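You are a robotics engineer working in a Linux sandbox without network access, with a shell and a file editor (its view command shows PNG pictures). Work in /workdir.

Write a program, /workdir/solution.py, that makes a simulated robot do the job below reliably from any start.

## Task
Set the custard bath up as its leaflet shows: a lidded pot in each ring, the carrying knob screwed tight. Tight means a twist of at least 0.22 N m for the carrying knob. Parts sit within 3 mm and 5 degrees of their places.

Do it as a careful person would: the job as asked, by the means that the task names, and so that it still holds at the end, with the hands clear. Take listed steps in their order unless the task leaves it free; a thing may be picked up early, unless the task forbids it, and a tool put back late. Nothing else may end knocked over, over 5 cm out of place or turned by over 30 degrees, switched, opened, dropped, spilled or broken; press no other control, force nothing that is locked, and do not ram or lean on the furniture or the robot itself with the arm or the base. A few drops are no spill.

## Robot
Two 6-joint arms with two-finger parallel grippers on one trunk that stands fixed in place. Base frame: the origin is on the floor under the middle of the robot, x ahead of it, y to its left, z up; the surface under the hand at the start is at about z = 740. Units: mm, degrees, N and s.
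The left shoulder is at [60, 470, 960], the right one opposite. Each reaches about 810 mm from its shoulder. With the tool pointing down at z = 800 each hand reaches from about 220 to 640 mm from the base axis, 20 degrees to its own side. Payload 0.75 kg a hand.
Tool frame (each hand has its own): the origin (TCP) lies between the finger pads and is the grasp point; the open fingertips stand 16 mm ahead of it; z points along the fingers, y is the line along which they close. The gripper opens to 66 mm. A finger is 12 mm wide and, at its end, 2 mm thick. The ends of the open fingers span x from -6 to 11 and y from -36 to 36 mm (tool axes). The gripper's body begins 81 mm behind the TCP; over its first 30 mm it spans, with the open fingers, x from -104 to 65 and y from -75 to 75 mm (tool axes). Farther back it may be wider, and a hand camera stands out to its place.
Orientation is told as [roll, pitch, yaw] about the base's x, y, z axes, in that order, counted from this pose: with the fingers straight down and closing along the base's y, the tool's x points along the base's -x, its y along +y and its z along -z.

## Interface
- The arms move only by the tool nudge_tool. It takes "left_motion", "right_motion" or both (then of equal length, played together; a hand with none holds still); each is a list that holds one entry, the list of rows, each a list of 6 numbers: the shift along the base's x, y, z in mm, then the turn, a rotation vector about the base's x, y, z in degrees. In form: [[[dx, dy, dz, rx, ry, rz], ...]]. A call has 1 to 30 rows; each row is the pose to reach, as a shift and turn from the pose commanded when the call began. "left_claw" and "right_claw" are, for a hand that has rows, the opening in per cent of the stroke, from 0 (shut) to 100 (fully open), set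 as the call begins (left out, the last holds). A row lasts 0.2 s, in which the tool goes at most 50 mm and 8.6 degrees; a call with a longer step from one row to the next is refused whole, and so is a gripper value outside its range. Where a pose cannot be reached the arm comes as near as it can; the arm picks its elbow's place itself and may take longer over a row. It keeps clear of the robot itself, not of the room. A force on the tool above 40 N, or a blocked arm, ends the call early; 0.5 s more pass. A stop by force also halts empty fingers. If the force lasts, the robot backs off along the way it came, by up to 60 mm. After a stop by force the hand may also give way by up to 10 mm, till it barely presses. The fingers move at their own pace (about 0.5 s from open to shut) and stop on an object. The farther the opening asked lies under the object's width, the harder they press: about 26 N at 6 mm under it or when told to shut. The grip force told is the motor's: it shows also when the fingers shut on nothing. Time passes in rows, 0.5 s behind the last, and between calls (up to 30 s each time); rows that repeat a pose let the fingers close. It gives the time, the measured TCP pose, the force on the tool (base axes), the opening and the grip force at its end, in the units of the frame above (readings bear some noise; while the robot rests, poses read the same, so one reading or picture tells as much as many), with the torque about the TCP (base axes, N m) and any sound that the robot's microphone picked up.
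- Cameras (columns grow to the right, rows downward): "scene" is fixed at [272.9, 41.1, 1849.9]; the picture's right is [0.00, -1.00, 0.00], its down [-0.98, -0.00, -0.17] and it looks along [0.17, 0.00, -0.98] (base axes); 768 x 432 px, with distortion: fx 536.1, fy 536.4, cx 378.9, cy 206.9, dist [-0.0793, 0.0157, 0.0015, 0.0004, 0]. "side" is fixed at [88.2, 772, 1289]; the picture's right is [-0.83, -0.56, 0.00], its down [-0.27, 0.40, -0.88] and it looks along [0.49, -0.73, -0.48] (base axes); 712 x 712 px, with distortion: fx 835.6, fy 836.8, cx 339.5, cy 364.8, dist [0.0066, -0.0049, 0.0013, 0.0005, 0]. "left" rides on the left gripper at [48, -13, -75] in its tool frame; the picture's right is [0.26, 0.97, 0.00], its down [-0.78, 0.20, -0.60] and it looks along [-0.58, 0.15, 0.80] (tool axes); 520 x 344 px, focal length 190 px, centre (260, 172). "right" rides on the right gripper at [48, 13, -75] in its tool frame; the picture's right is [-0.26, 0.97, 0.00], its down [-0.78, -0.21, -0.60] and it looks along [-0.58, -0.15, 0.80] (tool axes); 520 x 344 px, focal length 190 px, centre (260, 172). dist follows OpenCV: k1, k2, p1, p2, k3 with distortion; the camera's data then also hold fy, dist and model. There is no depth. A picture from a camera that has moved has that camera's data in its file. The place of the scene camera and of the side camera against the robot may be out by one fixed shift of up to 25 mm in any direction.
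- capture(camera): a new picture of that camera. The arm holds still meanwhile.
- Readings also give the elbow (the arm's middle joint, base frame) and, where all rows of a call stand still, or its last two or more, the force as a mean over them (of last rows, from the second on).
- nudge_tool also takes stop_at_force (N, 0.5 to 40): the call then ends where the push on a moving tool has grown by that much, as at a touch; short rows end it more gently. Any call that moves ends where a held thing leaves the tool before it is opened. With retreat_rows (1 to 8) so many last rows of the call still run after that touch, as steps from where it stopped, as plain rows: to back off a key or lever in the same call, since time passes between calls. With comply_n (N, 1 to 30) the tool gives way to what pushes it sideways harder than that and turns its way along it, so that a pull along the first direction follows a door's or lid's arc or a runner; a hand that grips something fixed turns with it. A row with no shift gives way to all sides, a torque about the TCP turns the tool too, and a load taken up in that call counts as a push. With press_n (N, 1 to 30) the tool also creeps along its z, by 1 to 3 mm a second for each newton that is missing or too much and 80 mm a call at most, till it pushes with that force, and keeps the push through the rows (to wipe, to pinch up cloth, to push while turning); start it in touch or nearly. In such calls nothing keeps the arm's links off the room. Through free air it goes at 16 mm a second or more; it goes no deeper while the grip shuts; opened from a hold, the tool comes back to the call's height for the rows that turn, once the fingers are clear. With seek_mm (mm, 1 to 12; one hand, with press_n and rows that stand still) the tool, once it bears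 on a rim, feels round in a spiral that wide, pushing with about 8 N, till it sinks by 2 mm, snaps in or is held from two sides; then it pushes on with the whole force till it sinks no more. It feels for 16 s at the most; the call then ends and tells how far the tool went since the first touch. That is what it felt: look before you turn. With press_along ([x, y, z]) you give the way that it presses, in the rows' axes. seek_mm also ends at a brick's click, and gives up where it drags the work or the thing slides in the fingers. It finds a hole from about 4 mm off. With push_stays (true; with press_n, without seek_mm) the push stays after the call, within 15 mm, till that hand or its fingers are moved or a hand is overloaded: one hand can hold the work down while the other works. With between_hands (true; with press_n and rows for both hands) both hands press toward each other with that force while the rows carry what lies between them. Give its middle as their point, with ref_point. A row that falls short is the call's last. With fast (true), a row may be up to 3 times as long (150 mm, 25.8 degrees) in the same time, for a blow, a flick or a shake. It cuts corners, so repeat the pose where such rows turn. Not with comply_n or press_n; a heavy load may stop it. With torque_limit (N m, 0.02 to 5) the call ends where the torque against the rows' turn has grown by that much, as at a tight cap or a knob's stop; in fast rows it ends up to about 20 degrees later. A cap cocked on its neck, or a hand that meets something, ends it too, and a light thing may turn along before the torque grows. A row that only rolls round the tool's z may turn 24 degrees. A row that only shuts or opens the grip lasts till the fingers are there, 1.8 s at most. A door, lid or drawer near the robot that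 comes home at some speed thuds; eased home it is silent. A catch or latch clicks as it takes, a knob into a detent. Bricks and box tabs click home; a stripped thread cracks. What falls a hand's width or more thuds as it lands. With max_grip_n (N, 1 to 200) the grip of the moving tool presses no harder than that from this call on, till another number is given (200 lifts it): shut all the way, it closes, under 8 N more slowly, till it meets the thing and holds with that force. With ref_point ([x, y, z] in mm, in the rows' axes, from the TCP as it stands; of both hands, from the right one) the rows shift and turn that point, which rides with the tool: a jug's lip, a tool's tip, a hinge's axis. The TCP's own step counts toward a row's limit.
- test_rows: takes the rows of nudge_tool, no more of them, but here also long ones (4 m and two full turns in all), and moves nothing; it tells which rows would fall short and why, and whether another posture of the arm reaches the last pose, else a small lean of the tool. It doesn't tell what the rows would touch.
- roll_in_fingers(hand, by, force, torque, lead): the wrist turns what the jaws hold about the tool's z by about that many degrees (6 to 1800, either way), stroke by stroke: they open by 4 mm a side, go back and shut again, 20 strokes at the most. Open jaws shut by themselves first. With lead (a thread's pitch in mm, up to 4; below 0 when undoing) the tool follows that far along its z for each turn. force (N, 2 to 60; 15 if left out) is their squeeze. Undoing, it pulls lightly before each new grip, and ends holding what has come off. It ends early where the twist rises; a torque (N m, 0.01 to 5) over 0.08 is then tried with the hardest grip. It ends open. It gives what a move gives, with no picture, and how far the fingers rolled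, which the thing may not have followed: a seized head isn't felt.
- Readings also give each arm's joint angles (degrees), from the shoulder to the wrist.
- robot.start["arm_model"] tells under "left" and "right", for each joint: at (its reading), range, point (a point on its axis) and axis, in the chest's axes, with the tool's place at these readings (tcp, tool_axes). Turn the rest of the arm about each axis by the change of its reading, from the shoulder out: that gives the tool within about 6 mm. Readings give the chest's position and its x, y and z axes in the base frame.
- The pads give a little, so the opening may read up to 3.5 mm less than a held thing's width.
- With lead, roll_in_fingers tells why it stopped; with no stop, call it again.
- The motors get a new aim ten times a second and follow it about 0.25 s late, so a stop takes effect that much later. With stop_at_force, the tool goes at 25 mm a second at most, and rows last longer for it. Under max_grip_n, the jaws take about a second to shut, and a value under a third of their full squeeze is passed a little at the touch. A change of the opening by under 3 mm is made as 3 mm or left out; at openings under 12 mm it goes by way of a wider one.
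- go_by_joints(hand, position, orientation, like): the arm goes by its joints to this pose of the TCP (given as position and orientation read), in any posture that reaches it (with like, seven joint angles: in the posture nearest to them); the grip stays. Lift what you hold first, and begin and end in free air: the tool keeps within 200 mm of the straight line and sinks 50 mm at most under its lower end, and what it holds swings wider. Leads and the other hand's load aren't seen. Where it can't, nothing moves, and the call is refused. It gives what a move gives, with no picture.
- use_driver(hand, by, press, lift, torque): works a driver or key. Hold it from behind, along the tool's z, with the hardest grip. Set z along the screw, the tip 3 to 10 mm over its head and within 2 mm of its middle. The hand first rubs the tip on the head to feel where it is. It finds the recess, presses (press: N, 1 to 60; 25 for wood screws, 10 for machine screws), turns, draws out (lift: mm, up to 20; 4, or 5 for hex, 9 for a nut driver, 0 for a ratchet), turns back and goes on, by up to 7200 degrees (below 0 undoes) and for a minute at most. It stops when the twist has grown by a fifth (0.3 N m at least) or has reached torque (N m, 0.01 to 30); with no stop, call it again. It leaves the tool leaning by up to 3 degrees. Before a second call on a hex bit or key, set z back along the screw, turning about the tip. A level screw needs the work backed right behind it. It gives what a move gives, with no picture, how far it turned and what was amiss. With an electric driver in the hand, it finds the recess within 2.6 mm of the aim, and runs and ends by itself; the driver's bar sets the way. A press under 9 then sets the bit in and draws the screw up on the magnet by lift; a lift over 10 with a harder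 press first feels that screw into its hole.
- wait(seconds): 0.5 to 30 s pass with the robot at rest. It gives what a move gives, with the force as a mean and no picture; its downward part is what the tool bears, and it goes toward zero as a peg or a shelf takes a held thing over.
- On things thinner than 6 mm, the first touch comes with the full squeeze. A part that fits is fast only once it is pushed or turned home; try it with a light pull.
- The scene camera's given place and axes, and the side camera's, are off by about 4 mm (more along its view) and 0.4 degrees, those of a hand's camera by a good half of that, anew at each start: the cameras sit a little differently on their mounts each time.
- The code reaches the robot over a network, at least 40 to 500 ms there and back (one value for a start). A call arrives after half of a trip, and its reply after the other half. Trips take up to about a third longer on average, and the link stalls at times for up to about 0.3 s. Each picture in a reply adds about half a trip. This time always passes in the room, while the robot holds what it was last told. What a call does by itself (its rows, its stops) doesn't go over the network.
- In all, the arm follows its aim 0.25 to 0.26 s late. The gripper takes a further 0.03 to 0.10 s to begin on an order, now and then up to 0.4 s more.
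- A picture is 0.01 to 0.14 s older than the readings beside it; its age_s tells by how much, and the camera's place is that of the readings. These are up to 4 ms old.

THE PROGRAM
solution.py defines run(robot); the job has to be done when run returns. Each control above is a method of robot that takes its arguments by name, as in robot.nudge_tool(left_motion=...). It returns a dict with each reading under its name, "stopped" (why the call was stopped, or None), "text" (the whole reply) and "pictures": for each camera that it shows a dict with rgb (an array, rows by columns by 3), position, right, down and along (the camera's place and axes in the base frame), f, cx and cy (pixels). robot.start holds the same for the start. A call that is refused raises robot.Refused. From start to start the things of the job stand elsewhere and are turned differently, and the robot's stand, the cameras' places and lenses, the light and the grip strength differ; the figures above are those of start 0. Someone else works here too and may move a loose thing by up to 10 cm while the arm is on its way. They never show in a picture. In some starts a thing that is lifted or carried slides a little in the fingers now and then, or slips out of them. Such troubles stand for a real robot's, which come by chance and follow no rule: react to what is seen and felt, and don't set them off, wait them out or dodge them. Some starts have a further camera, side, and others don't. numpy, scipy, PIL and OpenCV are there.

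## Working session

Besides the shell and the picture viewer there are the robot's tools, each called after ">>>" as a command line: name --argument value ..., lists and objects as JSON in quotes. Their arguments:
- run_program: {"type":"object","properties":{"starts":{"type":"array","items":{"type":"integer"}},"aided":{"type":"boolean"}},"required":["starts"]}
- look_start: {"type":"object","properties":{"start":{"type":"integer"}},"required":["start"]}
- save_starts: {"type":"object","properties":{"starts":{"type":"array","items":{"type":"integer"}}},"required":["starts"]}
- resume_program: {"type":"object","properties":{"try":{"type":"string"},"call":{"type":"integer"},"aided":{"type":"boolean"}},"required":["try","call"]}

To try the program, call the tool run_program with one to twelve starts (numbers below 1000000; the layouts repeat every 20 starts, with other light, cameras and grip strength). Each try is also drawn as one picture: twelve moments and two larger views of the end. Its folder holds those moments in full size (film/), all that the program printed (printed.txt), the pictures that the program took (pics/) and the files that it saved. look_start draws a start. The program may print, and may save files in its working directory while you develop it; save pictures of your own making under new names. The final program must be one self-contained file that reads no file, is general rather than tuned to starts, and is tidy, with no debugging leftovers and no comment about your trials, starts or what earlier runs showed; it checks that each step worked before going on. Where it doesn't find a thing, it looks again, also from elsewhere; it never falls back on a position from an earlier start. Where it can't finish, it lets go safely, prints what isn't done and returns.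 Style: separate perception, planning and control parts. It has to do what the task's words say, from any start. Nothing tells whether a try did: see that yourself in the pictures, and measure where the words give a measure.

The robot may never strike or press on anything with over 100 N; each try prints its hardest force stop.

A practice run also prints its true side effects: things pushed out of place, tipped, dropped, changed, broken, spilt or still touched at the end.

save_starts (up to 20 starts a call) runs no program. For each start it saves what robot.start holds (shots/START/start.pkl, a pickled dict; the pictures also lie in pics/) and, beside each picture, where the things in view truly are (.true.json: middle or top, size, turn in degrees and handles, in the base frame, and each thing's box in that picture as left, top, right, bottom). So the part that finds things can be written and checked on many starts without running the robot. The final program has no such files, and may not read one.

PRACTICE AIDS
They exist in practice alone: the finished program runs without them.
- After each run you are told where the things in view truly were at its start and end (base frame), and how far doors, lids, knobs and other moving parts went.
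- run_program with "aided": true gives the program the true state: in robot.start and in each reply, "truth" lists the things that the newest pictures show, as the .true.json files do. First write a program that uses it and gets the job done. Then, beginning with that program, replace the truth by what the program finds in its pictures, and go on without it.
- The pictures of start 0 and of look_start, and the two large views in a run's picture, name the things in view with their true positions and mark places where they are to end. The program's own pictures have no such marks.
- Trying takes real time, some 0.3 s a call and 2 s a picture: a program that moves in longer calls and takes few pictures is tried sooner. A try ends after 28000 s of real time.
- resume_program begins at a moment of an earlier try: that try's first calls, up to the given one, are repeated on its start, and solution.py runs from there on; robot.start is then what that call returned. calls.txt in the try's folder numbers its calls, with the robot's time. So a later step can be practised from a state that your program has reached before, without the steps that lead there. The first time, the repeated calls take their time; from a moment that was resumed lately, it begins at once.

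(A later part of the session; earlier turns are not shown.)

```bash
cd /workdir && cat src/30_estimate.py src/35_eyes.py
```

```text
# How far an arm's readings may be from the truth: joint offsets, bending under the arm's weight, the hand's
# seat on the wrist, the shoulder's place, and a rest that changes as the arm moves.
JOINT_OFFSETS, BENDING, HAND_SEAT, ARM_SEAT, REST = (slice(6 * i, 6 * i + 6) for i in range(5))
ARM_DOUBT = np.r_[np.array([.6, .6, .6, 2, 2, 2]) * DEG, np.array([0, .3, .5, 1, 1, 0]) * DEG,
                  [1.5] * 3, [1 * DEG] * 3, [3] * 3, [.3 * DEG] * 3, [.7] * 3, [.15 * DEG] * 3]


def doubt(sideways, height, tilt, yaw):
    """Standard deviations of a pose; the angles are given in degrees."""
    return np.array([sideways, sideways, height, tilt * DEG, tilt * DEG, yaw * DEG])


FIT_NOISE = np.diag(doubt(.15, .2, .25, .25) ** 2)
FIT_RESERVE = .04       # the share of a variance that no single fit takes away, since it may have mistaken a line


class Part:
    """One thing of the job. Its anchor is a pose in the base frame, or in the frame of the hand that holds it."""

    def __init__(self, kind, slots):
        self.kind, self.slots = kind, slots
        self.anchor, self.hand = Pose(), None
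        self.lost = True        # where it is isn't known
        self.fallen = False     # it is lost and may be lying any way up
        self.fitted = False     # it is in its place in the bath


class Estimate:
    """A Kalman filter over the errors of both arms' readings and the poses of all parts."""

    def __init__(self):
        self.mean, self.covariance = np.zeros(0), np.zeros((0, 0))
        self.arm_slots = {hand: self._extend(ARM_DOUBT) for hand in HANDS}
        self.joints, self.openings, self.mounts = {}, {}, {}
        self.parts = [Part(kind, self._extend(np.zeros(6))) for kind, count in STOCK.items() for _ in range(count)]
        self.scene_camera = Part(None, self._extend(doubt(14, 14, 0, .5)))

    def _extend(self, deviations):
        slots = np.arange(len(deviations)) + len(self.mean)
        self.mean = np.pad(self.mean, (0, len(slots)))
        self.covariance = np.pad(self.covariance, (0, len(slots)))
        self.covariance[slots, slots] = deviations ** 2
        return slots

    # -- the arms

    def note_reading(self, hand, joints, opening):
        if hand in self.joints:
            step = tool_at(hand, self.joints[hand]).step_to(tool_at(hand, joints))
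            kept = np.exp(-norm(step[:3]) / 200 - norm(step[3:]) / (50 * DEG))
            slots = self.arm_slots[hand][REST]
            self.mean[slots] *= kept
            self.covariance[slots] *= kept
            self.covariance[:, slots] *= kept
            self.covariance[slots, slots] += (1 - kept ** 2) * ARM_DOUBT[REST] ** 2
        self.joints[hand], self.openings[hand] = joints, opening

    def note_load(self, hand, share=1.):
        """The load on a hand has changed, and so has the way the arm bends."""
        slots = self.arm_slots[hand][REST]
        self.covariance[slots, slots] += (share * ARM_DOUBT[REST]) ** 2

    def tool(self, hand, joints=None):
        """Where the tool truly is at these joint readings, or at the latest."""
        joints = self.joints[hand] if joints is None else joints
        errors = self.mean[self.arm_slots[hand]]
        pose = tool_at(hand, joints + errors[JOINT_OFFSETS] + errors[BENDING] * weight_torques(hand, joints))
        seat = Pose(SHOULDER[hand]).moved(errors[ARM_SEAT]) @ Pose(-SHOULDER[hand])
        return (seat @ pose @ Pose().moved(errors[HAND_SEAT])).moved(errors[REST])

    def joints_to_reach(self, hand, goal):
        """The joint readings at which the tool truly is at `goal`."""
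        joints = joints_for(hand, goal)
        for _ in range(3):
            joints = joints_for(hand, tool_at(hand, joints).moved(self.tool(hand, joints).step_to(goal)))
        return joints

    def riding(self, hand, point):
        """How the step of a point that rides with the tool follows from the unknowns."""
        tool, joints = self.tool(hand), self.joints[hand]
        by_joint = arm_jacobian(hand, joints)
        rows = np.zeros((6, len(self.mean)))
        rows[:, self.arm_slots[hand]] = carry_step(np.eye(3), point - tool.p) @ np.c_[
            by_joint, by_joint * weight_torques(hand, joints), carry_step(tool.R, np.zeros(3)),
            carry_step(np.eye(3), tool.p - SHOULDER[hand]), np.eye(6)]
        return rows

    def camera(self, hand):
        return self.tool(hand) @ self.mounts[hand]

    # -- the parts

    @property
    def known(self):
        return [part for part in self.parts if not part.lost]

    @property
    def bath(self):
        return [part for part in self.parts if part.fitted or part.kind is PAN]

    def first(self, kind):
        return next(part for part in self.parts if part.kind is kind)

    def following(self, base, point):
        """How the step of a point that is fixed to a standing part follows from the unknowns."""
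        rows = np.zeros((6, len(self.mean)))
        rows[:, base.slots] = carry_step(np.eye(3), point - self.pose(base).p)
        return rows

    def put(self, part, pose, deviations, follows=None, hand=None):
        """Starts a part's estimate afresh at a pose in the base frame.

        `follows` tells how that pose's error depends on the other unknowns. From now on the part rides with `hand`.
        """
        frame = self.tool(hand).inverse if hand else Pose()
        part.anchor, part.hand, part.lost, part.fallen = frame @ pose, hand, False, False
        self.mean[part.slots] = 0
        self.covariance[part.slots] = self.covariance[:, part.slots] = 0
        if follows is not None:
            self.covariance[part.slots] = follows @ self.covariance
            self.covariance[:, part.slots] = self.covariance @ follows.T
        self.loosen([part], deviations)

    def note_fall(self, part):
        self.put(part, self.pose(part), np.zeros(6))
        part.lost, part.fallen, part.fitted = True, True, False

    def shift(self, parts, shift):
        for part in parts:
            part.anchor = part.anchor.shifted(shift)

    def loosen(self, parts, deviations, pivot=None):
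        """The parts may have moved together by so much, in the axes of `pivot` and about its origin."""
        pivot = pivot or Pose(self.pose(parts[0]).p)
        root = np.zeros((len(self.mean), 6))
        for part in parts:
            frame = self.tool(part.hand).R.T if part.hand else np.eye(3)
            root[part.slots] = carry_step(frame @ pivot.R, frame @ (self.pose(part).p - pivot.p)) * deviations
        self.covariance += root @ root.T

    def grip(self, part):
        """The pose of a held part in the tool's frame."""
        return part.anchor.moved(self.mean[part.slots])

    def pose(self, part):
        return self.tool(part.hand) @ self.grip(part) if part.hand else self.grip(part)

    # -- pictures from the hands

    def _seen_from(self, hand, part):
        """A part's pose in the frame of a hand's camera, and how its step follows from the unknowns."""
        camera, pose = self.camera(hand), self.pose(part)
        rows = -self.riding(hand, pose.p)
        rows[:, part.slots] = np.eye(6)
        if part.hand:
            rows += self.riding(part.hand, pose.p)
            rows[:, part.slots] = carry_step(self.tool(part.hand).R, np.zeros(3))
        return camera.inverse @ pose, carry_step(camera.R.T, np.zeros(3)) @ rows

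    def bodies(self, camera, but=()):
        return [(part.kind.mesh, camera.inverse @ self.pose(part)) for part in self.known if part not in but]

    def _fit(self, hand, picture, part):
        """The best fit of a part from several starting poses along its doubtful turns; None if out of sight."""
        expected, rows = self._seen_from(hand, part)
        if expected.p[2] < 20 or norm(expected.p) > 220 + 2 * part.kind.radius:
            return None
        covariance = rows @ self.covariance @ rows.T + np.diag(doubt(.3, .3, .2, .2) ** 2)
        visible_turns, starts = expected.R[:, :3 if part.kind.period else 2], [expected]
        variances, axes = np.linalg.eigh(visible_turns.T @ covariance[3:, 3:] @ visible_turns)
        angle = (3 if part.kind in (PAN, HOLDER) else 6) * DEG
        for variance, axis in zip(variances, axes.T):
            stride = covariance[:, 3:] @ visible_turns @ axis / variance * angle
            count = min(int(2 * np.sqrt(variance) / angle), 4)
            starts += [expected.moved(stride * k) for k in range(-count, count + 1) if k]
        others = self.bodies(self.camera(hand), [part])
        least_share = .15 if part.hand or part in self.bath else .4
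        for mesh in [part.kind.mesh] + [POST_END] * (part.kind is PAN and self.first(TRIVET).hand == hand):
            fit = best_fit(fit_mesh(picture, mesh, start, covariance, others, least_share) for start in starts)
            if fit:
                return best_turn(picture, mesh, expected, covariance, others, fit) if mesh is PAN.mesh else fit
        return None

    def _absorb(self, hand, part, fit):
        before = self.mean
        for _ in range(3):
            expected, rows = self._seen_from(hand, part)
            shared = self.covariance @ rows.T
            gain = shared @ np.linalg.inv(np.eye(6) + fit.weight @ ((1 + FIT_RESERVE) * rows @ shared + FIT_NOISE))
            wanted = expected.step_to(fit.pose) + rows @ (self.mean - before)
            self.mean = before + gain @ (fit.pull + fit.weight @ wanted)
        self.covariance -= gain @ fit.weight @ shared.T
        self.covariance = (self.covariance + self.covariance.T) / 2

    def cover_fingers(self, hand, picture):
        for piece, side in itertools.product(FINGER_PIECES, (1, -1)):
            picture.cover(self.mounts[hand].inverse(finger_points(piece, side, self.openings[hand])))

    def observe(self, hand, picture, parts):
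        """Corrects the estimate by a picture from a hand.

        Gives for each of the parts that is in sight whether it was found about where it was expected.
        """
        found = {}
        waiting = sorted(parts, key=lambda part: -part.kind.radius / norm(self._seen_from(hand, part)[0].p))
        for least_support in (.7, .55):
            for part in waiting:
                fit = self._fit(hand, picture, part)
                if fit is not None:
                    found[part] = fit.support > least_support and fit.surprise < 5
                    if found[part]:
                        self._absorb(hand, part, fit)
            waiting = [part for part in waiting if not found.get(part)]
        return found

    def seek(self, hand, picture, parts, deviations, pivot=None):
        """Looks farther afield for parts that may have moved together. Gives whether they were found."""
        before = self.mean.copy(), self.covariance.copy()
        self.loosen(parts, deviations, pivot)
        if mostly_found(parts, self.observe(hand, picture, parts)):
            return True
        self.mean, self.covariance = before
        return False


def mostly_found(parts, found):
    return sum(part.kind.radius * (1 if found[part] else -1) for part in parts if part in found) > 0
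TABLE_MIDDLE, TABLE_HALF, TABLE_BACK = np.array([460., 0., 0.]), (270, 560), 730
BETWEEN_HANDS = (270, 480)      # half the size of what the scene camera sees between the resting hands
LEAST_SCORE = {PAN: .48, TRIVET: .58, LID: .57, SLEEVE: .55, POT: .56, KNOB: .65, HOLDER: .3}
FAIR_CLOSE_SCORE, SURE_CLOSE_SCORE = .57, .7
# How far a held part may slide and turn in the fingers: between any two pictures, and now and then.
GRIP_CREEP = np.r_[.5, .1, .5, np.array([.5, 1.2, .4]) * DEG]
GRIP_SLIDE = np.r_[3, .3, 3, np.array([3, 12, 2]) * DEG]


class Eyes:
    """Takes the pictures and keeps the estimate true to them."""

    def __init__(self, robot, estimate):
        self.robot, self.estimate = robot, estimate
        self.overview, self.last_shown = None, {}

    def _picture(self, camera):
        return Picture(self.robot.capture(camera=camera)['pictures'][camera])

    def _hand_picture(self, hand):
        picture = self._picture(hand)
        self.estimate.cover_fingers(hand, picture)
        return picture

    def calibrate(self, hand):
        """Finds how a hand's camera sits, from the fingers in its picture."""
        picture = self._picture(hand)
        mount = tool_at(hand, self.estimate.joints[hand]).inverse @ picture.given_pose
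        fit = fit_fingers(picture, mount, self.estimate.openings[hand])
        self.estimate.mounts[hand] = fit.pose.inverse
        return fit.support > .8

    # -- parts that are about where they are expected

    def look(self, hand, *groups):
        """Takes a picture from a hand. Gives for each group of parts, which move as one, whether it is seen."""
        estimate, picture = self.estimate, self._hand_picture(hand)
        pinch = estimate.tool(hand) @ Pose(PAD)
        for part in estimate.parts:
            if part.hand == hand:
                estimate.loosen([part], GRIP_CREEP, pinch)
        found = estimate.observe(hand, picture, estimate.known)

        def seen(group):
            if mostly_found(group, found):
                return True
            if group[0].hand:
                return estimate.seek(hand, picture, group, GRIP_SLIDE, pinch)
            return estimate.seek(hand, picture, group, doubt(5, 0, 0, 4))

        return [seen(group) for group in groups]

    def view_scene(self):
        """Checks by a picture from above that the loose parts are where they were, and looks for those that aren't."""
        estimate, picture = self.estimate, self._picture('scene')
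        estimate.scene_camera.anchor = picture.given_pose
        self.overview = Searcher(picture, estimate.pose(estimate.scene_camera))
        for part in [part for part in estimate.known if self._stands_free(part) and not self._overview_shows(part)]:
            part.lost = True
        self._search(self.overview, TABLE_MIDDLE, TABLE_HALF, partial(estimate.following, estimate.scene_camera))
        self.last_shown.update({part: self.overview for part in estimate.known})

    def _has_room(self, kind, place, but=()):
        return all(norm((place - self.estimate.pose(other).p)[:2]) > .7 * (kind.radius + other.kind.radius)
                   for other in self.estimate.known if other not in but and not other.fitted)

    def _stands_free(self, part):
        pose = self.estimate.pose(part)
        return pose.tilt < SLIGHT_TILT and not part.fitted and self._has_room(part.kind, pose.p, [part])

    def _overview_shows(self, part):
        turns = np.arange(-44, 45, 4) * DEG if part.kind is PAN else [0]
        pose = self.estimate.pose(part).upright()
        sighting = self.overview.best_near(part.kind, pose, 22, turns)
        return sighting.score > LEAST_SCORE[part.kind] and abs(wrap(sighting.pose.yaw - pose.yaw)) < 14 * DEG

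    # -- lost parts that stand upright

    def search_below(self, hand):
        camera = self.estimate.camera(hand)
        ray = camera.R @ (0, -.45, 1)
        middle = (camera.p + ray * (BOARD_Z - camera.p[2]) / ray[2]) * (1, 1, 0)
        view = Searcher(self._hand_picture(hand), camera)
        self._search(view, middle, (170, 170), partial(self.estimate.riding, hand))

    def _search(self, view, middle, half_size, follows):
        """Looks for the lost parts. `follows` tells how a point's error depends on that of the camera."""
        for kind in STOCK:
            lost = [part for part in self.estimate.parts if part.kind is kind and part.lost and not part.fallen]
            level = TABLE_Z if kind is PAN else BOARD_Z
            for sighting in view.find(kind, middle + UP * level, half_size) if lost else []:
                place, clear = sighting.pose.p, sighting.score > LEAST_SCORE[kind]
                if lost and clear and place[0] < TABLE_BACK and self._has_room(kind, place):
                    rows, ray = follows(place), place - view.camera.p
                    rows[:3] -= np.outer(ray / ray[2], rows[2])
                    rows[3:5] = 0
                    self._place(lost.pop(), sighting.pose, rows)

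    def _place(self, part, pose, follows):
        estimate = self.estimate
        if part.kind is not PAN:
            height = 5 if part in self.last_shown else 1.2
            estimate.put(part, pose, doubt(4, height, .3, {HOLDER: 5, KNOB: 13}.get(part.kind, 0)), follows)
            return
        before = estimate.pose(part)
        pose = Pose(pose.p, turn_z(before.yaw + wrap(pose.yaw - before.yaw, PAN.period)))
        estimate.put(part, pose, doubt(4, .3, .1, 4), follows)
        for rider in estimate.bath[1:]:
            moved = pose @ before.inverse @ estimate.pose(rider)
            estimate.put(rider, moved, doubt(1, .5, .3, 1), estimate.following(part, moved.p))

    # -- parts that have fallen

    def _lookalikes(self, part):
        """The other parts that might be taken for this one: its twins, and the small parts that lie about."""
        return [other for other in self.estimate.known if other is not part
                and (other.kind is part.kind or (other.kind.radius < 50 and not other.fitted))]

    def leads(self, part):
        """Places that are worth a close look for a fallen part, as the picture from above suggests them."""
        kind, middle = part.kind, TABLE_MIDDLE + UP * BOARD_Z
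        others = [self.estimate.pose(other).p for other in self._lookalikes(part)]
        places = [sighting.pose(kind.mesh.middle) for sighting in self.overview.find(kind, middle, TABLE_HALF)
                  if sighting.score > .9 * LEAST_SCORE[kind] and sighting.pose.p[0] < TABLE_BACK
                  and all(norm(sighting.pose.p - other) > 28 for other in others)][:1]
        if part in self.last_shown:
            novelties = list(self.overview.novelties(self.last_shown[part], kind, middle, BETWEEN_HANDS)[:2])
            places = places + novelties if kind in (TRIVET, HOLDER) else novelties + places
            places.append(np.r_[self.estimate.pose(part).p[:2], BOARD_Z])
        return places

    def close_view(self, hand, part):
        """A hand's view without the part's lookalikes."""
        estimate, picture = self.estimate, self._hand_picture(hand)
        found = estimate.observe(hand, picture, [other for other in estimate.known if other is not part])
        for other in self._lookalikes(part):
            corners = (estimate.camera(hand).inverse @ estimate.pose(other))(other.kind.mesh.corners)
            if found.get(other, True) and corners[:, 2].min() > 20:
                picture.cover(corners, 1)
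        return Searcher(picture, estimate.camera(hand), on_bare_wood=False)

    def make_out(self, part, views, lead, levels):
        """The likeliest way in which a fallen part lies on one of these levels, by close views of a lead."""
        kind, ray = part.kind, lead - self.overview.camera.p

        def on_the_ray(pose):
            return pose.shifted((lead + ray * (pose(kind.mesh.middle)[2] - lead[2]) / ray[2]) * (1, 1, 0))

        poses = [on_the_ray(kind.mesh.resting(axes).shifted(UP * z)) for axes in attitudes(kind) for z in levels]
        rough = [best_first([view.best_near(kind, pose, 30 + kind.radius / 2, slack=3) for pose in poses])[:9]
                 for view in views]
        bodies = partial(self.estimate.bodies, but=[part])
        return best_first([settle(kind, sighting.pose, views, bodies) for sighting in sum(rough, [])])[0]
```

```bash
cd /workdir && cat src/40_planning.py
```

```text
# ======================================================================================================
# Planning: grips, postures and paths
# ======================================================================================================

LONGEST_REACH = 584.                # from shoulder to wrist; nearer to full stretch the force reading runs wild
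CLEAR_Z = 905.                      # a tool this high is above everything
WORK_SPOT = np.array([345., -55., TABLE_Z])     # here the right hand reaches all of the pan, and the left its post
LIFT_OFF = 16.                      # how far a part is lifted before it is carried
HOVER, LANDING = 18., 24.           # how high a part arrives above its first touch in the bath, and above the table
STAND_OFF = 9.                      # how far from the pan's wall the fingers come down before they push it
RELEASE_GAP = 14.                   # by how much the fingers open to let go
ROLL_PAD = np.array([0., 0., 6.])   # where the pads cross the axis of the wrist's roll
# In degrees: how far the fingers may lean from the axis of a toppled part, and how a part is laid on its side.
REGRASP_LEANS = {LID: {LID: (0, 70), LID_BY_ITS_RIM: (60, 180)}, KNOB: {KNOB: (0, 120), KNOB_BY_ITS_BOSS: (120, 180)}}
SIDE_TILTS = {KNOB: 65, LID: 45, LID_BY_ITS_RIM: 45}
LENS = np.array([48., 13., -75.])
CAMERA_AXES = np.array([(-.26, .97, 0), (-.78, -.21, -.6), (-.58, -.15, .8)])
# The right hand's gripper body, wrist, bracket and camera in its tool frame; the left hand is its mirror image.
BODY_POINTS = np.array(
    [(x, y, z) for x in (-27, 0, 24) for y in range(-75, 76, 15) for z in (-81, -111)]
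    + [(x, y, z) for x in (-22, 22) for y in (-22, 22) for z in (-160, -190, -220)]
    + [(x, y, z) for x, z in ((-104, -96), (-85, -103), (-60, -112), (-120, -130)) for y in (-24, 0, 24)]
    + [LENS + (x, y, z) @ CAMERA_AXES for x in (-9, 0, 9) for y in (-9, 9) for z in (1, -17)], float)
FINGER_OUTLINE = np.array([np.add(tip, np.subtract(root, tip) * share) for share in np.linspace(0, 1, 8)
                           for tip, root in (((8.4, 1, 16), (26, 6, -51)), ((8.4, 2, 16), (22, 25, -43)),
                                             ((-1.7, 1, 16), (-27, 7, -58)), ((-1.7, 2, 16), (-22, 25, -43)))])


class Trouble(Exception):
    """A step didn't work out."""


class Unseen(Trouble):
    def __init__(self, part):
        super().__init__(f'the {part.kind.name} is not where it should be')
        self.part = part


def rest_joints(hand):
    return joints_for(hand, Pose(SHOULDER[hand] + (200, 0, -10), FINGERS_DOWN))


def body_outline(hand):
    return BODY_POINTS * (1, -SIDE[hand], 1)


def sight_line(hand):
    return np.linspace(PAD, LENS * (1, -SIDE[hand], 1), 7)


def finger_outline(opening):
    return np.concatenate([finger_points(FINGER_OUTLINE, side, opening) for side in (1, -1)])


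def foot_outline(kind):
    return np.array([heading(a) * r for r in np.linspace(kind.radius, 0, int(kind.radius / 15) + 2)
                     for a in np.linspace(0, 2 * np.pi, int(r / 2) + 2)])


def approach_opening(kind):
    return min(kind.grip_width + 22, FULL_OPENING)


def tubes_round(kind, pose):
    """The room that a part takes, as upright tubes (x, y, top, inner radius, outer radius)."""
    if pose.tilt < 2 * SLIGHT_TILT:
        return [np.r_[pose((x, y, top)), inner, outer] for x, y, inner, outer, top in kind.columns]
    corners, middle = pose(kind.mesh.corners), pose(kind.mesh.middle)[:2]
    return [np.r_[middle, corners[:, 2].max(), 0, norm(corners[:, :2] - middle).max()]]


class Obstacles:
    """The room that some parts take."""

    def __init__(self, kinds_and_poses):
        self.tubes = np.array([tube for pair in kinds_and_poses for tube in tubes_round(*pair)]).reshape(-1, 5)

    @classmethod
    def of(cls, estimate, but=()):
        return cls([(part.kind, estimate.pose(part)) for part in estimate.known if part not in but])

    def _offsets(self, points):
        """For each point and tube: how far beside it and how far above it the point lies."""
        away = norm(points[:, None, :2] - self.tubes[:, :2])
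        return np.maximum(away - self.tubes[:, 4], self.tubes[:, 3] - away), points[:, 2:] - self.tubes[:, 2]

    def gap(self, points):
        return np.maximum(*self._offsets(points)).min(initial=100)

    def lift_needed(self, points, beside, above):
        aside, height = self._offsets(points)
        return np.where(aside < beside, above - height, -np.inf).max(initial=-np.inf)


def room_gap(points):
    """How far points stay from the table, the robot's own stand and the leaflet at the back."""
    x, _, z = points.T
    return np.min([z - TABLE_Z, np.maximum(x - 180, z - 835), 705 + .4 * (z - TABLE_Z) - x])


def excess(amount, scale):
    return (max(amount, 0) / scale) ** 2


def posture_cost(hand, tool):
    joints, reach = joints_for(hand, tool), norm(wrist_vector(hand, tool))
    margin = np.minimum(joints - JOINT_LOW, JOINT_HIGH - joints).min()
    if reach > LONGEST_REACH or margin < 10 * DEG or joints[4] < 18 * DEG:
        return np.inf
    return (excess(reach - 545, 24) ** 2 + excess(25 * DEG - margin, 15 * DEG) + excess(35 * DEG - joints[4], 12 * DEG)
            + (joints[3] / (70 * DEG)) ** 2 + .02 * joints[5] ** 2)


def crowding_cost(gap):
    return np.inf if gap < 2 else excess(16 - gap, 6)


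def possible(choices):
    """Of choices that each begin with their cost, those that can be made, the best first."""
    return sorted((choice for choice in choices if choice[0] < np.inf), key=lambda choice: choice[0])


def least_cost(choices):
    return min((choice[0] for choice in choices), default=np.inf)


def cheapest(choices, complaint='there is no way to go on'):
    """The best of the choices, without its cost."""
    if least_cost(choices) == np.inf:
        raise Trouble(complaint)
    _, *rest = possible(choices)[0]
    return rest if len(rest) > 1 else rest[0]


@dataclass(frozen=True)
class Hold:
    """A part in a hand; `grip` is the part's pose in the tool frame."""
    hand: str
    kind: Kind
    grip: Pose

    @classmethod
    def leaning(cls, hand, kind, lean, camera_ahead, pad=PAD):
        """The hold in which the fingers lean towards the part's x and `pad` lies on the part's axis."""
        axes = tool_axes(0, lean, camera_ahead)
        return cls(hand, kind, Pose(UP * kind.grip_height - axes @ pad, axes).inverse)

    def tool(self, stance, yaw):
        """The tool's pose when the part has this stance and is turned by `yaw` about its own z."""
        return stance @ Pose(R=turn_z(yaw)) @ self.grip.inverse

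    def cost(self, tool, obstacles, rise, opening):
        """How awkward it is to hold the part with the tool there, and to take it up and down by `rise`."""
        slant = abs(tool.R[2, 1])
        if slant > .4 or posture_cost(self.hand, tool) == np.inf:
            return np.inf
        cost = (posture_cost(self.hand, tool) + posture_cost(self.hand, tool.shifted(UP * rise))) / 2 + 20 * slant ** 2
        pose, body, outline = tool @ self.grip, tool(body_outline(self.hand)), finger_outline(opening)
        tips, bulk = tool(outline[outline[:, 2] > -15]), np.r_[body, tool(outline[outline[:, 2] <= -15])]
        if tool(outline)[:, 2].min() < pose(self.kind.mesh.corners)[:, 2].min() + 1:
            return np.inf
        if self.kind in (POT, LID):
            cost += excess(25 - obstacles.gap(tool(sight_line(self.hand)[3:])), 12)
        gap = min(obstacles.gap(bulk), room_gap(bulk), Obstacles([(self.kind, pose)]).gap(body))
        return cost + crowding_cost(gap) + crowding_cost(obstacles.gap(tips + UP * 6))

    def yaw_costs(self, pose, obstacles, rise, opening):
        """The cost at each yaw of a part at a pose; any yaw will do unless the part is square."""
        yaws = pose.yaw + np.arange(4) * np.pi / 2 if self.kind is HOLDER else np.arange(0, 360, 10) * DEG
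        return [(self.cost(self.tool(pose.stance(), yaw), obstacles, rise, opening), yaw) for yaw in yaws]

    def taking(self, pose, obstacles):
        """The least cost at which a part at a pose can be taken, and the yaw for it."""
        lift = max(obstacles.lift_needed(pose(foot_outline(self.kind)), 0, 18), 50)
        return min(self.yaw_costs(pose, obstacles, lift, approach_opening(self.kind)))

    def arrivals(self, pose, obstacles, rise):
        """Cost and tool pose of the ways to arrive by `rise` above a pose to which the part is then let down."""
        return [(cost, self.tool(Pose(pose.p + UP * rise), yaw))
                for cost, yaw in self.yaw_costs(pose, obstacles, rise, self.kind.grip_width + RELEASE_GAP)]


def leaning_holds(kind, leans):
    return [(Hold.leaning(hand, kind, lean * DEG, ahead), lean, ahead)
            for hand in HANDS for lean in leans for ahead in (False, True) if lean or not ahead]


def seating_holds(kind):
    """The holds in which a part can be seated, each with a cost. A lean lets the camera look through a bore."""
    if kind is KNOB:
        return [(rolling_hold(hand), 0) for hand in HANDS]
    best_lean, best_side = (20, True) if kind in (TRIVET, SLEEVE) else (0, False)
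    weight = 8 if kind is TRIVET else 1
    return [(hold, weight * ((lean - best_lean) ** 2 / 400 + .5 * (side != best_side)))
            for hold, lean, side in leaning_holds(kind, range(0, 46, 5))]


def rolling_hold(hand):
    """The hold in which the wrist's roll turns the knob about its own axis."""
    return Hold.leaning(hand, KNOB, 0, False, ROLL_PAD)


def best_move(holds, pose, arrivals, obstacles):
    """Cost, hold and yaw of the best way to take a part at a pose and carry it off.

    `holds` come each with a cost. `arrivals` gives, for a hold and the tool's pose in it, where the tool may go.
    """
    choices = []
    for hold, cost in holds:
        taking, yaw = hold.taking(pose, obstacles)
        if taking < np.inf:
            start = hold.tool(pose.stance(), yaw).shifted(UP * LIFT_OFF)
            ends = possible(arrivals(hold, start))[:1]
            choices.append((cost + taking + least_cost(ends), hold, yaw, start, ends))
    for cost, hold, yaw, start, ends in possible(choices)[:16]:
        if first_path(hold, start, ends, obstacles):
            return cost, hold, yaw
    return np.inf, None, None


def best_seating(kind, pose, end, rise, obstacles):
    """The best move of a part to where it can be let down by `rise` to `end`."""
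    return best_move(seating_holds(kind), pose, lambda hold, _: hold.arrivals(end, obstacles, rise), obstacles)


def easiest_seating(kind, end, rise, obstacles):
    """The least cost at which such a part can be let down by `rise` to `end`, and the hand that does it."""
    return min((cost + least_cost(hold.arrivals(end, obstacles, rise)), hold.hand)
               for hold, cost in seating_holds(kind))


def resting_spots(kind, near, obstacles, roughness, taker):
    """For each hand, the cost and place of some bare spots at which it can put a part aside for `taker` or itself."""
    spots = {}
    for hand in HANDS:
        choices = []
        for x, y in itertools.product(range(280, 581, 20), range(-470, 471, 20)):
            place = np.array([x, y, TABLE_Z])
            reaches = norm((place - [SHOULDER[hand], SHOULDER[taker or hand]])[:, :2])
            room = obstacles.gap(place[None]) - kind.radius
            if 290 < reaches.min() and reaches.max() < 660 and room > 12:
                choices.append((20 * roughness(place, kind.radius + 20) + np.mean((reaches - 410) ** 2) / 100 ** 2
                                + excess(70 - room, 25) + norm(place - near) / 200, place))
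        spots[hand] = sorted(choices, key=lambda choice: choice[0])[:3]
    return spots


def landings(hold, start, spots, obstacles):
    """Cost and tool pose of ways to bring a part held at `start` over a spot: upright, or else on its side."""
    axis, roll, choices = hold.grip.R[:, 2], joints_for(hold.hand, start)[5], []
    side = SIDE_TILTS.get(hold.kind, 90)
    for tilt in (0, 10, -10, 20, -20, side, -side):
        lean = wrap(np.arctan2(-axis[0], -axis[2]) + tilt * DEG)
        for azimuth in np.arange(0, 360, 20) * DEG if abs(lean) < 76 * DEG else []:
            resting = hold.kind.mesh.resting(tool_axes(azimuth, lean) @ hold.grip.R)
            for spot_cost, spot in spots[hold.hand]:
                tool = resting.shifted(spot) @ hold.grip.inverse
                along_arm = resting.R[:, 2] @ unit((spot - SHOULDER[hold.hand]) * (1, 1, 0))
                cost = hold.cost(tool, obstacles, 40, hold.kind.grip_width + RELEASE_GAP)
                cost += excess(abs(joints_for(hold.hand, tool)[5] - roll) - 120 * DEG, 30 * DEG)
                choices.append((cost + abs(tilt) / 3 + 5 * along_arm ** 2 + spot_cost, tool.shifted(UP * LANDING)))
        if any(cost < spots[hold.hand][0][0] + 3 for cost, _ in choices):
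            break
    return choices


def best_detour(kind, pose, spots, obstacles):
    """The best move of a part to one of the spots, where it can then be taken anew."""
    holds = []
    for grasped, (least, most) in REGRASP_LEANS.get(kind, {kind: (0, 180)}).items():
        leans = [lean for lean in range(least, most + 1, 10) if abs(lean - pose.tilt / DEG) < 70]
        holds += [(hold, lean / 40) for hold, lean, _ in leaning_holds(grasped, leans)]
    return best_move(holds, pose, partial(landings, spots=spots, obstacles=obstacles), obstacles)


def viewing_tools(hands, place, distance, obstacles):
    """A hand and two poses of its tool, from which its camera sees a place from different sides."""
    choices = []
    for hand, lean, azimuth in itertools.product(hands, range(-50, 31, 10), range(0, 360, 15)):
        axes = tool_axes(azimuth * DEG, lean * DEG)
        tool = Pose(place - axes @ (30 - distance / 4, 0, distance), axes)
        points = tool(np.r_[body_outline(hand), finger_outline(FULL_OPENING)])
        ray = unit(place - tool(LENS))
        choices.append((posture_cost(hand, tool) + crowding_cost(min(obstacles.gap(points) - 15, room_gap(points)))
                        + (norm(ray[:2]) / .5) ** 4, hand, tool, ray))
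    hand, first, first_ray = cheapest(choices, 'no hand gets a view')
    return hand, [first, cheapest([(cost + excess(.7 - norm(ray - first_ray), .15), tool)
                                   for cost, other, tool, ray in choices if other == hand])]


def sliding_cost(hold, yaw, start, end, opening, obstacles):
    """The cost of a hold in which the pan slides; the obstacles include its contents, and count at the start."""
    return (hold.cost(hold.tool(Pose(start), yaw), obstacles, 50, opening)
            + hold.cost(hold.tool(Pose(end), yaw), Obstacles([]), 50, opening))


def choose_rim_grip(start, end, obstacles):
    """The hold and yaw in which to pinch the pan's wall, so that a finger draws it from `start` to `end`."""
    inward, choices = unit(start - end), []
    for hand, lean, ahead, quarter in itertools.product(HANDS, range(0, 51, 5), (False, True), (1, -1)):
        yaw = bearing(inward) + quarter * np.pi / 2
        side = tool_axes(yaw, 0, ahead)[:, 1] @ inward
        hold = Hold.leaning(hand, PAN, lean * DEG, ahead, PAD + (0, side * WALL_RADIUS, 0))
        cost = sliding_cost(hold, yaw, start, end, approach_opening(PAN), obstacles)
        choices.append((cost + (lean / 30) ** 2, hold, yaw))
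    return cheapest(choices, 'no hand can draw the pan near')


def choose_push(start, end, obstacles):
    """The hold and yaw in which both open fingers lie against the pan's wall and push it from `start` to `end`."""
    yaw, choices = bearing(end - start), []
    for hand, lean in itertools.product(HANDS, np.arange(-10, 21, 5) * DEG):
        hold = Hold.leaning(hand, PAN, lean, True, PAD + PAN.radius * tool_axes(0, lean, True)[0])
        cost = sliding_cost(hold, yaw, start - STAND_OFF * heading(yaw), end, FULL_OPENING, obstacles)
        choices.append((cost, hold, yaw))
    return cheapest(choices, 'no hand can push the pan')


def headroom(hand, tool):
    """How far a tool can go straight up."""
    wrist = wrist_vector(hand, tool)
    return max(np.sqrt(max((LONGEST_REACH + 6) ** 2 - norm(wrist[:2]) ** 2, 0)) - wrist[2], 0)


def raised(hand, joints, z):
    """The posture with the shoulder turned back until the tool is at least that high."""
    joints = joints.copy()
    while tool_at(hand, joints).p[2] < z:
        joints[1] -= .25 * DEG
    return joints


def travel_postures(hand, start, end, obstacles):
    """Postures by which an empty hand gets from one posture to another, over everything on the table."""
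    points = np.r_[body_outline(hand), finger_outline(FULL_OPENING), finger_outline(25)]
    for z in range(860, 1060, 20):
        first, last = raised(hand, start, z), raised(hand, end, z)
        swept = np.concatenate([tool_at(hand, first + (last - first) * s)(points) for s in np.linspace(0, 1, 25)])
        if obstacles.gap(swept) > 24 and room_gap(swept) > 10:
            break
    return [first, last, end]


def search_postures(hand):
    """Postures from which a hand's camera sees its half of the table."""
    return [joints_for(hand, Pose(SHOULDER[hand] + reach * heading(-SIDE[hand] * angle * DEG) - 10 * UP,
                                  tool_axes(-SIDE[hand] * angle * DEG, 20 * DEG)))
            for reach, angle in ((380, 10), (540, 10), (540, 40), (380, 45))]


def is_smooth(hand, tools):
    """Whether an arm can pass through these poses without stretching out, flipping its wrist or meeting a limit."""
    joints = np.array([joints_for(hand, tool) for tool in tools])
    return (abs(np.diff(joints, axis=0)).max() < 30 * DEG and (abs(joints) < JOINT_HIGH[5] - 4 * DEG).all()
            and (joints < JOINT_HIGH).all() and max(norm(wrist_vector(hand, t)) for t in tools) < LONGEST_REACH + 8)


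def carry_path(hold, start, end, obstacles):
    """The poses by which a tool that holds a part gets from one pose to another, no higher than it has to go."""
    points = np.r_[body_outline(hold.hand), finger_outline(hold.kind.grip_width),
                   hold.grip(np.r_[foot_outline(hold.kind), hold.kind.mesh.corners[::3]])]
    way = (end.p - start.p) * (1, 1, 0)
    aside = np.cross(UP, unit(way))
    least_spin = wrap(bearing(end.R[:, 1]) - bearing(start.R[:, 1]))
    pitch = turn_of(turn_z(-least_spin) @ end.R @ start.R.T)
    choices = []
    for extra, bow, late in itertools.product((0, 1, -1), (0, 50, -50, 100, -100), (1, 3)):
        spin = least_spin + extra * 2 * np.pi
        count = max((norm(way) + late * abs(bow)) / 14, max(abs(spin), late * norm(pitch)) / (6 * DEG))
        stations = [Pose(start.p + way * s + aside * bow * np.sin(np.pi * s ** late),
                         turn_z(spin * s) @ turn(pitch * s ** late) @ start.R)
                    for s in np.linspace(0, 1, int(count) + 3)]
        margins = [8 + min(norm((pose.p - start.p)[:2]), norm((pose.p - end.p)[:2]), 48) / 6 for pose in stations]
        needs = np.array([max(obstacles.lift_needed(pose(points), margin, 15), BOARD_Z + 14 - pose(points)[:, 2].min())
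                          for pose, margin in zip(stations, margins)])
        needs[0], needs[-1] = max(needs[0], 0), max(needs[-1], end.p[2] - start.p[2])
        lifts = np.minimum(np.maximum.accumulate(needs), np.maximum.accumulate(needs[::-1])[::-1])
        apart = abs(np.subtract.outer(np.arange(len(lifts)), np.arange(len(lifts))))
        lifts = (lifts - 12 * np.maximum(apart - 1, 0)).max(1)
        tools = [pose.shifted(UP * lift) for pose, lift in zip(stations, lifts)]
        room = min(room_gap(tool(points)) for tool in tools)
        if room > 0 and is_smooth(hold.hand, tools):
            choices.append((lifts.max() + lifts.mean() + len(tools) + excess(12 - room, 1), tools))
    return gentle_rows([start] + cheapest(choices) + [end]) if choices else None


def first_path(hold, start, ends, obstacles):
    """The path to the best of some tool poses, each with its cost, to which there is one; or None."""
    return next(filter(None, (carry_path(hold, start, end, obstacles) for _, end in possible(ends)[:12])), None)


def gentle_rows(corners):
    """Poses along a path, one a row, in steps that are short at both ends."""
    poses = [pose for a, b in zip(corners, corners[1:]) for pose in poses_between(a, b, 1, .35 * DEG)]
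    rows, done = [], 0
    while done < len(poses):
        done += min(4 + done // 2, 2 + (len(poses) - done) // 3, 18)
        rows.append(poses[min(done, len(poses)) - 1])
    return rows


def pan_lane_gap(pan_pose, spot, obstacles):
    """How near the pan comes to anything as it slides to a spot."""
    outline = np.array([(x, y, 0) + heading(a) * outer for x, y, _, outer, _ in PAN.columns
                        for a in np.linspace(0, 2 * np.pi, 40)])
    stations = poses_between(pan_pose, Pose(spot, pan_pose.R), 15, 1)
    return obstacles.gap(np.concatenate([pose(outline) for pose in stations]))


def work_spot(pan_pose, obstacles):
    """A place at or near the work spot that the pan can be slid to."""
    spots = [WORK_SPOT + (0, aside, 0) for aside in range(-20, 61, 10)]
    return cheapest([(norm(spot - WORK_SPOT) + 6 * max(12 - pan_lane_gap(pan_pose, spot, obstacles), 0), spot)
                     for spot in spots])
```

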